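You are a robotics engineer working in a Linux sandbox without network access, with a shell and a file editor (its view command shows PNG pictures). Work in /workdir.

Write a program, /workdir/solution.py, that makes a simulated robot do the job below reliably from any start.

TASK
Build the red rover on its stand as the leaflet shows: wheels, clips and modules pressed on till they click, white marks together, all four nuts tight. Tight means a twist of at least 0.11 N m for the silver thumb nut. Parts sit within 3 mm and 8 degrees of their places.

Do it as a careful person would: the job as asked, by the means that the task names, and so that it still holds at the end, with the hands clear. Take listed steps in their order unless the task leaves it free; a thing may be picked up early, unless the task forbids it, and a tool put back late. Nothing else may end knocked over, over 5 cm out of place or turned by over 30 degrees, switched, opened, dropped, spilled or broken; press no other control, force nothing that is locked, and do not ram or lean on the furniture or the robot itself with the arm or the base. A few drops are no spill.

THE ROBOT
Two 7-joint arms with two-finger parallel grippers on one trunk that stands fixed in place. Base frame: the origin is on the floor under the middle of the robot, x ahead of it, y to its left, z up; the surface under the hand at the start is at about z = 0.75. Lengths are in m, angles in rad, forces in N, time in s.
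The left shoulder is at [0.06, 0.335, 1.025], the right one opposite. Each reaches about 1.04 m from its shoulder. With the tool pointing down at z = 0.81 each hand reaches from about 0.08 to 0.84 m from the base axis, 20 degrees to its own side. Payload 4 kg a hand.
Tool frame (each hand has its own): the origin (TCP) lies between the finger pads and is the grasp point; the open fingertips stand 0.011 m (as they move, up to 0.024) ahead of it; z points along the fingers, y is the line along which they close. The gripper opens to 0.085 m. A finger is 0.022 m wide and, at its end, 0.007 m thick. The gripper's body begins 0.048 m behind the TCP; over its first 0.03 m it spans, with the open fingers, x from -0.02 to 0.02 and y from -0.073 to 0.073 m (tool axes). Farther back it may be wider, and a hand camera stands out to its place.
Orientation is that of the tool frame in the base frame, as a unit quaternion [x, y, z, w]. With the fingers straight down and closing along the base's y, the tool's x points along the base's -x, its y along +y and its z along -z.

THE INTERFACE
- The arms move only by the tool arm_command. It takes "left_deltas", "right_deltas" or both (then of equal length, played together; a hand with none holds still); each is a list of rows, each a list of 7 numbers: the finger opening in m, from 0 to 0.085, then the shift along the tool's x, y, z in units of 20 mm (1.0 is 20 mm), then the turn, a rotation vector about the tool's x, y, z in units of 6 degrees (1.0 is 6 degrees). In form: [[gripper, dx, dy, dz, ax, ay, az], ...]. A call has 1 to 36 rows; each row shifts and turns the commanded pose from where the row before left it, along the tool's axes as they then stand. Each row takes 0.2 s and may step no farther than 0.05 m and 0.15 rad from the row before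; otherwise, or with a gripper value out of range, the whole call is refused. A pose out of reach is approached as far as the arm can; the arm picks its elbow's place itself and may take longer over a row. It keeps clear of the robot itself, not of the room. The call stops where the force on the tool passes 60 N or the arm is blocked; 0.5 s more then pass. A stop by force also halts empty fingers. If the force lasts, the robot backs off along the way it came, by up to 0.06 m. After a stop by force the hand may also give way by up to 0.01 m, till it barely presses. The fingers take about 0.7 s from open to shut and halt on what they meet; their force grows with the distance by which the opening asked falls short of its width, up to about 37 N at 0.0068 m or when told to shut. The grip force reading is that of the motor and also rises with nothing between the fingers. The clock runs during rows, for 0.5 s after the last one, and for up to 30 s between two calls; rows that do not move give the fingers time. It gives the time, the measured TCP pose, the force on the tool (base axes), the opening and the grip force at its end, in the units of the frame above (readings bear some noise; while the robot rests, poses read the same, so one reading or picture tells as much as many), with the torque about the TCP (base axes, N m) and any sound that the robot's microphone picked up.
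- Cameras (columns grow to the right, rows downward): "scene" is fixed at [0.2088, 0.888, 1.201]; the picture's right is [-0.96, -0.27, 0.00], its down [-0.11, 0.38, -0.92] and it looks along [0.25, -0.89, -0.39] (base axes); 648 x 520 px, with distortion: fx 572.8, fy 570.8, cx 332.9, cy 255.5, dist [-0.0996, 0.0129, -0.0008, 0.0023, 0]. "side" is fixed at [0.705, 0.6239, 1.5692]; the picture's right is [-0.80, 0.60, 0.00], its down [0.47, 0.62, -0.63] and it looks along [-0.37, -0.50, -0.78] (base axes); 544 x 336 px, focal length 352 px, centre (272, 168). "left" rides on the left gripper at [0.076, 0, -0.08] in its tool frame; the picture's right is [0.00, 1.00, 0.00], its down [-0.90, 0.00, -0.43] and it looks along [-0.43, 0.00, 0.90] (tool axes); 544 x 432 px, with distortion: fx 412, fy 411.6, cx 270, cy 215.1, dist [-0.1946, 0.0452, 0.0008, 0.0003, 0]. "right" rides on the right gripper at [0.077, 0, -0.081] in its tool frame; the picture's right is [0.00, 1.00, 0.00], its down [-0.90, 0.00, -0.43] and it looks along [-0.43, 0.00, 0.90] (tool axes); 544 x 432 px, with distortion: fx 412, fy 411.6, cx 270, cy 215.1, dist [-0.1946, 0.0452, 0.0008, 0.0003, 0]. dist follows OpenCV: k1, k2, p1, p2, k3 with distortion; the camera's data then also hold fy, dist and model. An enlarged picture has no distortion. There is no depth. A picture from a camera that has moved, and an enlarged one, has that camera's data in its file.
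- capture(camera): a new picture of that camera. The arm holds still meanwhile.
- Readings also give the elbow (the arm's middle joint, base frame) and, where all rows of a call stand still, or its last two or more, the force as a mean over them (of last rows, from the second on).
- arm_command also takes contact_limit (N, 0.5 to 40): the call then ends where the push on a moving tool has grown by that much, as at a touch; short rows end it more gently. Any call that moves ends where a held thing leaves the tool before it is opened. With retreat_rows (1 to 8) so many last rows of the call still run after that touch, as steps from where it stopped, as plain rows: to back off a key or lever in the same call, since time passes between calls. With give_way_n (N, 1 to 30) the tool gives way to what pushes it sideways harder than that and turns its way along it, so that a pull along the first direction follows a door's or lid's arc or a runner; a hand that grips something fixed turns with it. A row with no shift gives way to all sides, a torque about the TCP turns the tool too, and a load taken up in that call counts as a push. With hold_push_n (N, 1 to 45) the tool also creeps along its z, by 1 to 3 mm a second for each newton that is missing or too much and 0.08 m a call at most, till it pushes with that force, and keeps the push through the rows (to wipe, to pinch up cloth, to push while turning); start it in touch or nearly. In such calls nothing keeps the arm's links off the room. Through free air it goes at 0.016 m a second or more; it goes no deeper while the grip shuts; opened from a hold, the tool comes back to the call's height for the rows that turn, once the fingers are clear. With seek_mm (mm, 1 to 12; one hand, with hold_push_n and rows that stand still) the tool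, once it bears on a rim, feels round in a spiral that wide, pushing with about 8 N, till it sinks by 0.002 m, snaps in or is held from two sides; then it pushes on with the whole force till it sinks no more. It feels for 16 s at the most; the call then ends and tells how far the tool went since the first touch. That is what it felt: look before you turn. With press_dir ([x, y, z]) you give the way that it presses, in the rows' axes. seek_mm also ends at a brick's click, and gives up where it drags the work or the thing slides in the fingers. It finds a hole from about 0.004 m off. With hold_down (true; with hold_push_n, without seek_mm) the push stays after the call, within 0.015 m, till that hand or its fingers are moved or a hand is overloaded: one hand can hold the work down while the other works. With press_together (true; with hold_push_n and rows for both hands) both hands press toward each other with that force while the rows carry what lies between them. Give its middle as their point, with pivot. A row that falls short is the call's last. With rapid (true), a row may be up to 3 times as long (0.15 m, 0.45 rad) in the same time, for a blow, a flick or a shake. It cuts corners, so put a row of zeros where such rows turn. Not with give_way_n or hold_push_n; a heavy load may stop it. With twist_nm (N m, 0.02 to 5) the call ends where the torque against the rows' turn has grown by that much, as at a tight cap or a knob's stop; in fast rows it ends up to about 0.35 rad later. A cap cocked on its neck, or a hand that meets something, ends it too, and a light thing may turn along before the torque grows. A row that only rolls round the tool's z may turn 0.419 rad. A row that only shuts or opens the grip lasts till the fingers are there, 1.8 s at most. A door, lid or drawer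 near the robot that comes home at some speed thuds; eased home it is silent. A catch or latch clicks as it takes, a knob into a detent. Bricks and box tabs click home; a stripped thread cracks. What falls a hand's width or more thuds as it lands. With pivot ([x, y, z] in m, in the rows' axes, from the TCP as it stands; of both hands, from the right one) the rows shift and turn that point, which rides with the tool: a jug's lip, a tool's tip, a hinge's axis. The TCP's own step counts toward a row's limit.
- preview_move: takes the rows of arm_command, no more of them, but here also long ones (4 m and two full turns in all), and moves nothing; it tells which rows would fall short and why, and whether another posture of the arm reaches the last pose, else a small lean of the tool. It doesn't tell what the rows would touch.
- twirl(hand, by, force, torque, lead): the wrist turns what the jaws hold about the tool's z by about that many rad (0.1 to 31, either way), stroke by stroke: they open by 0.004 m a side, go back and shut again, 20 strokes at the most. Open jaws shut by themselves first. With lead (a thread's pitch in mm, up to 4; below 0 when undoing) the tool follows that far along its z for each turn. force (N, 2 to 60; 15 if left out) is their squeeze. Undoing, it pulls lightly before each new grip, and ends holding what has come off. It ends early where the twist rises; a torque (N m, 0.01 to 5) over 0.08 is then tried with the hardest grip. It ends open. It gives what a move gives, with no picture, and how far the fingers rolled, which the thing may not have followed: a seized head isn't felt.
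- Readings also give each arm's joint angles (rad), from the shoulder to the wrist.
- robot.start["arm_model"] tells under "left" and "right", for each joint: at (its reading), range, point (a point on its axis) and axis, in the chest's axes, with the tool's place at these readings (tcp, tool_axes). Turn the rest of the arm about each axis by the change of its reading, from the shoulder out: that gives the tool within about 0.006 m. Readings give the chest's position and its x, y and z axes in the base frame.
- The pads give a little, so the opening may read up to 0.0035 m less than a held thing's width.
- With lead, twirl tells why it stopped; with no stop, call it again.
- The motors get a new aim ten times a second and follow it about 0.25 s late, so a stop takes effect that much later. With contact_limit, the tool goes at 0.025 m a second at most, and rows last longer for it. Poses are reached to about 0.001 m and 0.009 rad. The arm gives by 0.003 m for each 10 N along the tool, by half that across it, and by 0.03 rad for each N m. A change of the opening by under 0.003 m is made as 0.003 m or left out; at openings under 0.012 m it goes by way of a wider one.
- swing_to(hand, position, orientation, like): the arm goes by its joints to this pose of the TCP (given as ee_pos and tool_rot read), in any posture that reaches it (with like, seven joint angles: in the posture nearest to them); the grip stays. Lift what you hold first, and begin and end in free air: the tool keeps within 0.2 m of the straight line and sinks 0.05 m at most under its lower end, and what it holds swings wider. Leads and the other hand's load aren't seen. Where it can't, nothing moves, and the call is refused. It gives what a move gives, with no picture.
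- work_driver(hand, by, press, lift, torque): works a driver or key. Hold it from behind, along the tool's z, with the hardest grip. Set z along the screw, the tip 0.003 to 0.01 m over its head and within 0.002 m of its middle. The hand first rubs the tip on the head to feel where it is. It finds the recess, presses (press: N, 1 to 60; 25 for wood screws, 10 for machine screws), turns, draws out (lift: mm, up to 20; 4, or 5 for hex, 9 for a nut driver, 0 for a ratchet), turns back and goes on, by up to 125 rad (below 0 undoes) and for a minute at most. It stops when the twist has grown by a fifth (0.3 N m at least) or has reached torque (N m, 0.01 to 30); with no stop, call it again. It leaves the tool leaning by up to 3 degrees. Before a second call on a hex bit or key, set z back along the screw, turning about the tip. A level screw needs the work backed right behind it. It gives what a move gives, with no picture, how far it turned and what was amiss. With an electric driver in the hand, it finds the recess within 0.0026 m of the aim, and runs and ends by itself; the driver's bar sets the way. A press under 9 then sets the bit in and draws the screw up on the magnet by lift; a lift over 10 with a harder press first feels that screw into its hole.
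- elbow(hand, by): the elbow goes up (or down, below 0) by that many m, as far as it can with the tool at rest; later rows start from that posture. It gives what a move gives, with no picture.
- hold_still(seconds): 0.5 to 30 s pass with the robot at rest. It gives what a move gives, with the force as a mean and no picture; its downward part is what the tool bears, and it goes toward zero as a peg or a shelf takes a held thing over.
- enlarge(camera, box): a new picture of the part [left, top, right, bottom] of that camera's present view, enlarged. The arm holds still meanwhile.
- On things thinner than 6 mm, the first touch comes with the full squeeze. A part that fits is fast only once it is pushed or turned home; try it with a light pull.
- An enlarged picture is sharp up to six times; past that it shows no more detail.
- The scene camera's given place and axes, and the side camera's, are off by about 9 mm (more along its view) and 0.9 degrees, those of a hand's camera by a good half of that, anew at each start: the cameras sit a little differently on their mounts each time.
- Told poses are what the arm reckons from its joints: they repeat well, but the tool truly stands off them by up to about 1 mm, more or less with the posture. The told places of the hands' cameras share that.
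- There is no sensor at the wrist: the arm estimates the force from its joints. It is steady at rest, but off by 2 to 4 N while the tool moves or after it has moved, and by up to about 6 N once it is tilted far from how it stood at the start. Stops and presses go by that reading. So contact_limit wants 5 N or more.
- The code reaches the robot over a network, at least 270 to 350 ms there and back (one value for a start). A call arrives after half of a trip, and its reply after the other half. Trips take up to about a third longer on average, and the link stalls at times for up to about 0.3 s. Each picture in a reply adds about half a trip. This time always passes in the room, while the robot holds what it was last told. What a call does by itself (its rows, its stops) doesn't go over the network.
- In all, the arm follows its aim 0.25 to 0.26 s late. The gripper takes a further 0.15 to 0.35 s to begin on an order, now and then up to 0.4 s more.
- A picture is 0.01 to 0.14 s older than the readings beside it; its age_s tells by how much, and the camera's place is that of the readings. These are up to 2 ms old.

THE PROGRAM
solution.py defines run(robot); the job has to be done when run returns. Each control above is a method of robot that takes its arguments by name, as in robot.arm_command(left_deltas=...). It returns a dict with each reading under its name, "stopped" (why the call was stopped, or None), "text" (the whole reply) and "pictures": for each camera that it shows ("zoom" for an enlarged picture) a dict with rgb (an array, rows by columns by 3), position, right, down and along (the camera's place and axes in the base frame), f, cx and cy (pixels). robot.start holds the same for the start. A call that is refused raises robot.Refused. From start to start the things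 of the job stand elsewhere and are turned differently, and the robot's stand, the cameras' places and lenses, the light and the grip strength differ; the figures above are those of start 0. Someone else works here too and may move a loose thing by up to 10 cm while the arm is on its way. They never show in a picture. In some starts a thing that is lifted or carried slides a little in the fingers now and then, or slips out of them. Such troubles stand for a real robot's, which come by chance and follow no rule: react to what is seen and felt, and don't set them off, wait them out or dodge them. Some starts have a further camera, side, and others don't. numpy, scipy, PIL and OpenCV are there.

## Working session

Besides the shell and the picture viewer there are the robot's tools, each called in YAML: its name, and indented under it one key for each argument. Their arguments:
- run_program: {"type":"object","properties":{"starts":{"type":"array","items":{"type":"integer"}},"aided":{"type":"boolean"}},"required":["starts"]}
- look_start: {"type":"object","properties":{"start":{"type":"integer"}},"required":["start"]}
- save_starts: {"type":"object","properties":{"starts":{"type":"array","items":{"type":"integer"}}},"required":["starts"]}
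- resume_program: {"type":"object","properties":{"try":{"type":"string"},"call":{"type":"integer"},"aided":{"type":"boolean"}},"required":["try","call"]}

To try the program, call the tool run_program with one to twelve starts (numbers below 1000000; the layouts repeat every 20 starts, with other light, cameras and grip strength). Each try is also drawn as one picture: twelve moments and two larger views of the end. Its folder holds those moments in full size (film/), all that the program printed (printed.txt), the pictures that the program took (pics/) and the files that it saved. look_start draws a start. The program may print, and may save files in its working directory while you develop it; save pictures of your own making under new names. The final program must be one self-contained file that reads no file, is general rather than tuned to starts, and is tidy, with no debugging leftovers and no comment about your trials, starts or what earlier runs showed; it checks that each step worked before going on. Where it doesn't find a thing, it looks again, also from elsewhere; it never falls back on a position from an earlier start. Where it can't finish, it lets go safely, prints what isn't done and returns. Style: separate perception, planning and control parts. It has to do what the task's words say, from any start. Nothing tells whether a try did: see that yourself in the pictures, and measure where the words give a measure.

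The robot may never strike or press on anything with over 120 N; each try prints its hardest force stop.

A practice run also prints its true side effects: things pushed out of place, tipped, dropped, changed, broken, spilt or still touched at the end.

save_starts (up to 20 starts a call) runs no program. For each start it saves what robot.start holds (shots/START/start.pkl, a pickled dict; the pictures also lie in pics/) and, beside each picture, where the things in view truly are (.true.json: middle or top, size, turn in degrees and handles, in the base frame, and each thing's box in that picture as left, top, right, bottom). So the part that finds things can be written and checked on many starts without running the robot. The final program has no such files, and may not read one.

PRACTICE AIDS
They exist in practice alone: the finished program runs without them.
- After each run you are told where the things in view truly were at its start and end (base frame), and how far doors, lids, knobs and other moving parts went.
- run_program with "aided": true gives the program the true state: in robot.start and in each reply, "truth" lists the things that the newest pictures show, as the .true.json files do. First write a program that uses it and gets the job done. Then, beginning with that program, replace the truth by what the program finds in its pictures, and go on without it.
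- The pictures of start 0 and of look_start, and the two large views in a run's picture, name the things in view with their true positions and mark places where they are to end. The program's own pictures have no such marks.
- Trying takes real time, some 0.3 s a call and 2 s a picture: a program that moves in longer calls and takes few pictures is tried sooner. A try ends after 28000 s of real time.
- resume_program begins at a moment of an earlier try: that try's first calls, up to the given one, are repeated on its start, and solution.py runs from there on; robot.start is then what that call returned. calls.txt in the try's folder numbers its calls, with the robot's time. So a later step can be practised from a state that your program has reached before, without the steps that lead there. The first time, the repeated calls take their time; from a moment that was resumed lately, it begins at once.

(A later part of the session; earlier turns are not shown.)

```bash
cd /workdir; wc -l src/*.py; ls runs | tail -20; free -m; nproc
```

```text
   232 src/a_base.py
   297 src/b_models.py
   350 src/c_vision.py
   374 src/d_search.py
   187 src/e_kinematics.py
   302 src/f_grips.py
   148 src/g_arm.py
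   128 src/h_scout.py
   316 src/i_builder.py
  2334 total
013_start0
014_start0
015_start0
016_start0
017_start0
018_start0
019_start0
020_start0
021_start11
021_start12
021_start13
021_start14
021_start15
021_start16
021_start17
021_start18
021_start19
021_start21
021_start22
021_start23
               total        used        free      shared  buff/cache   available
Mem:            3984         276        3797          13          69        3708
Swap:              0           0           0
2
```

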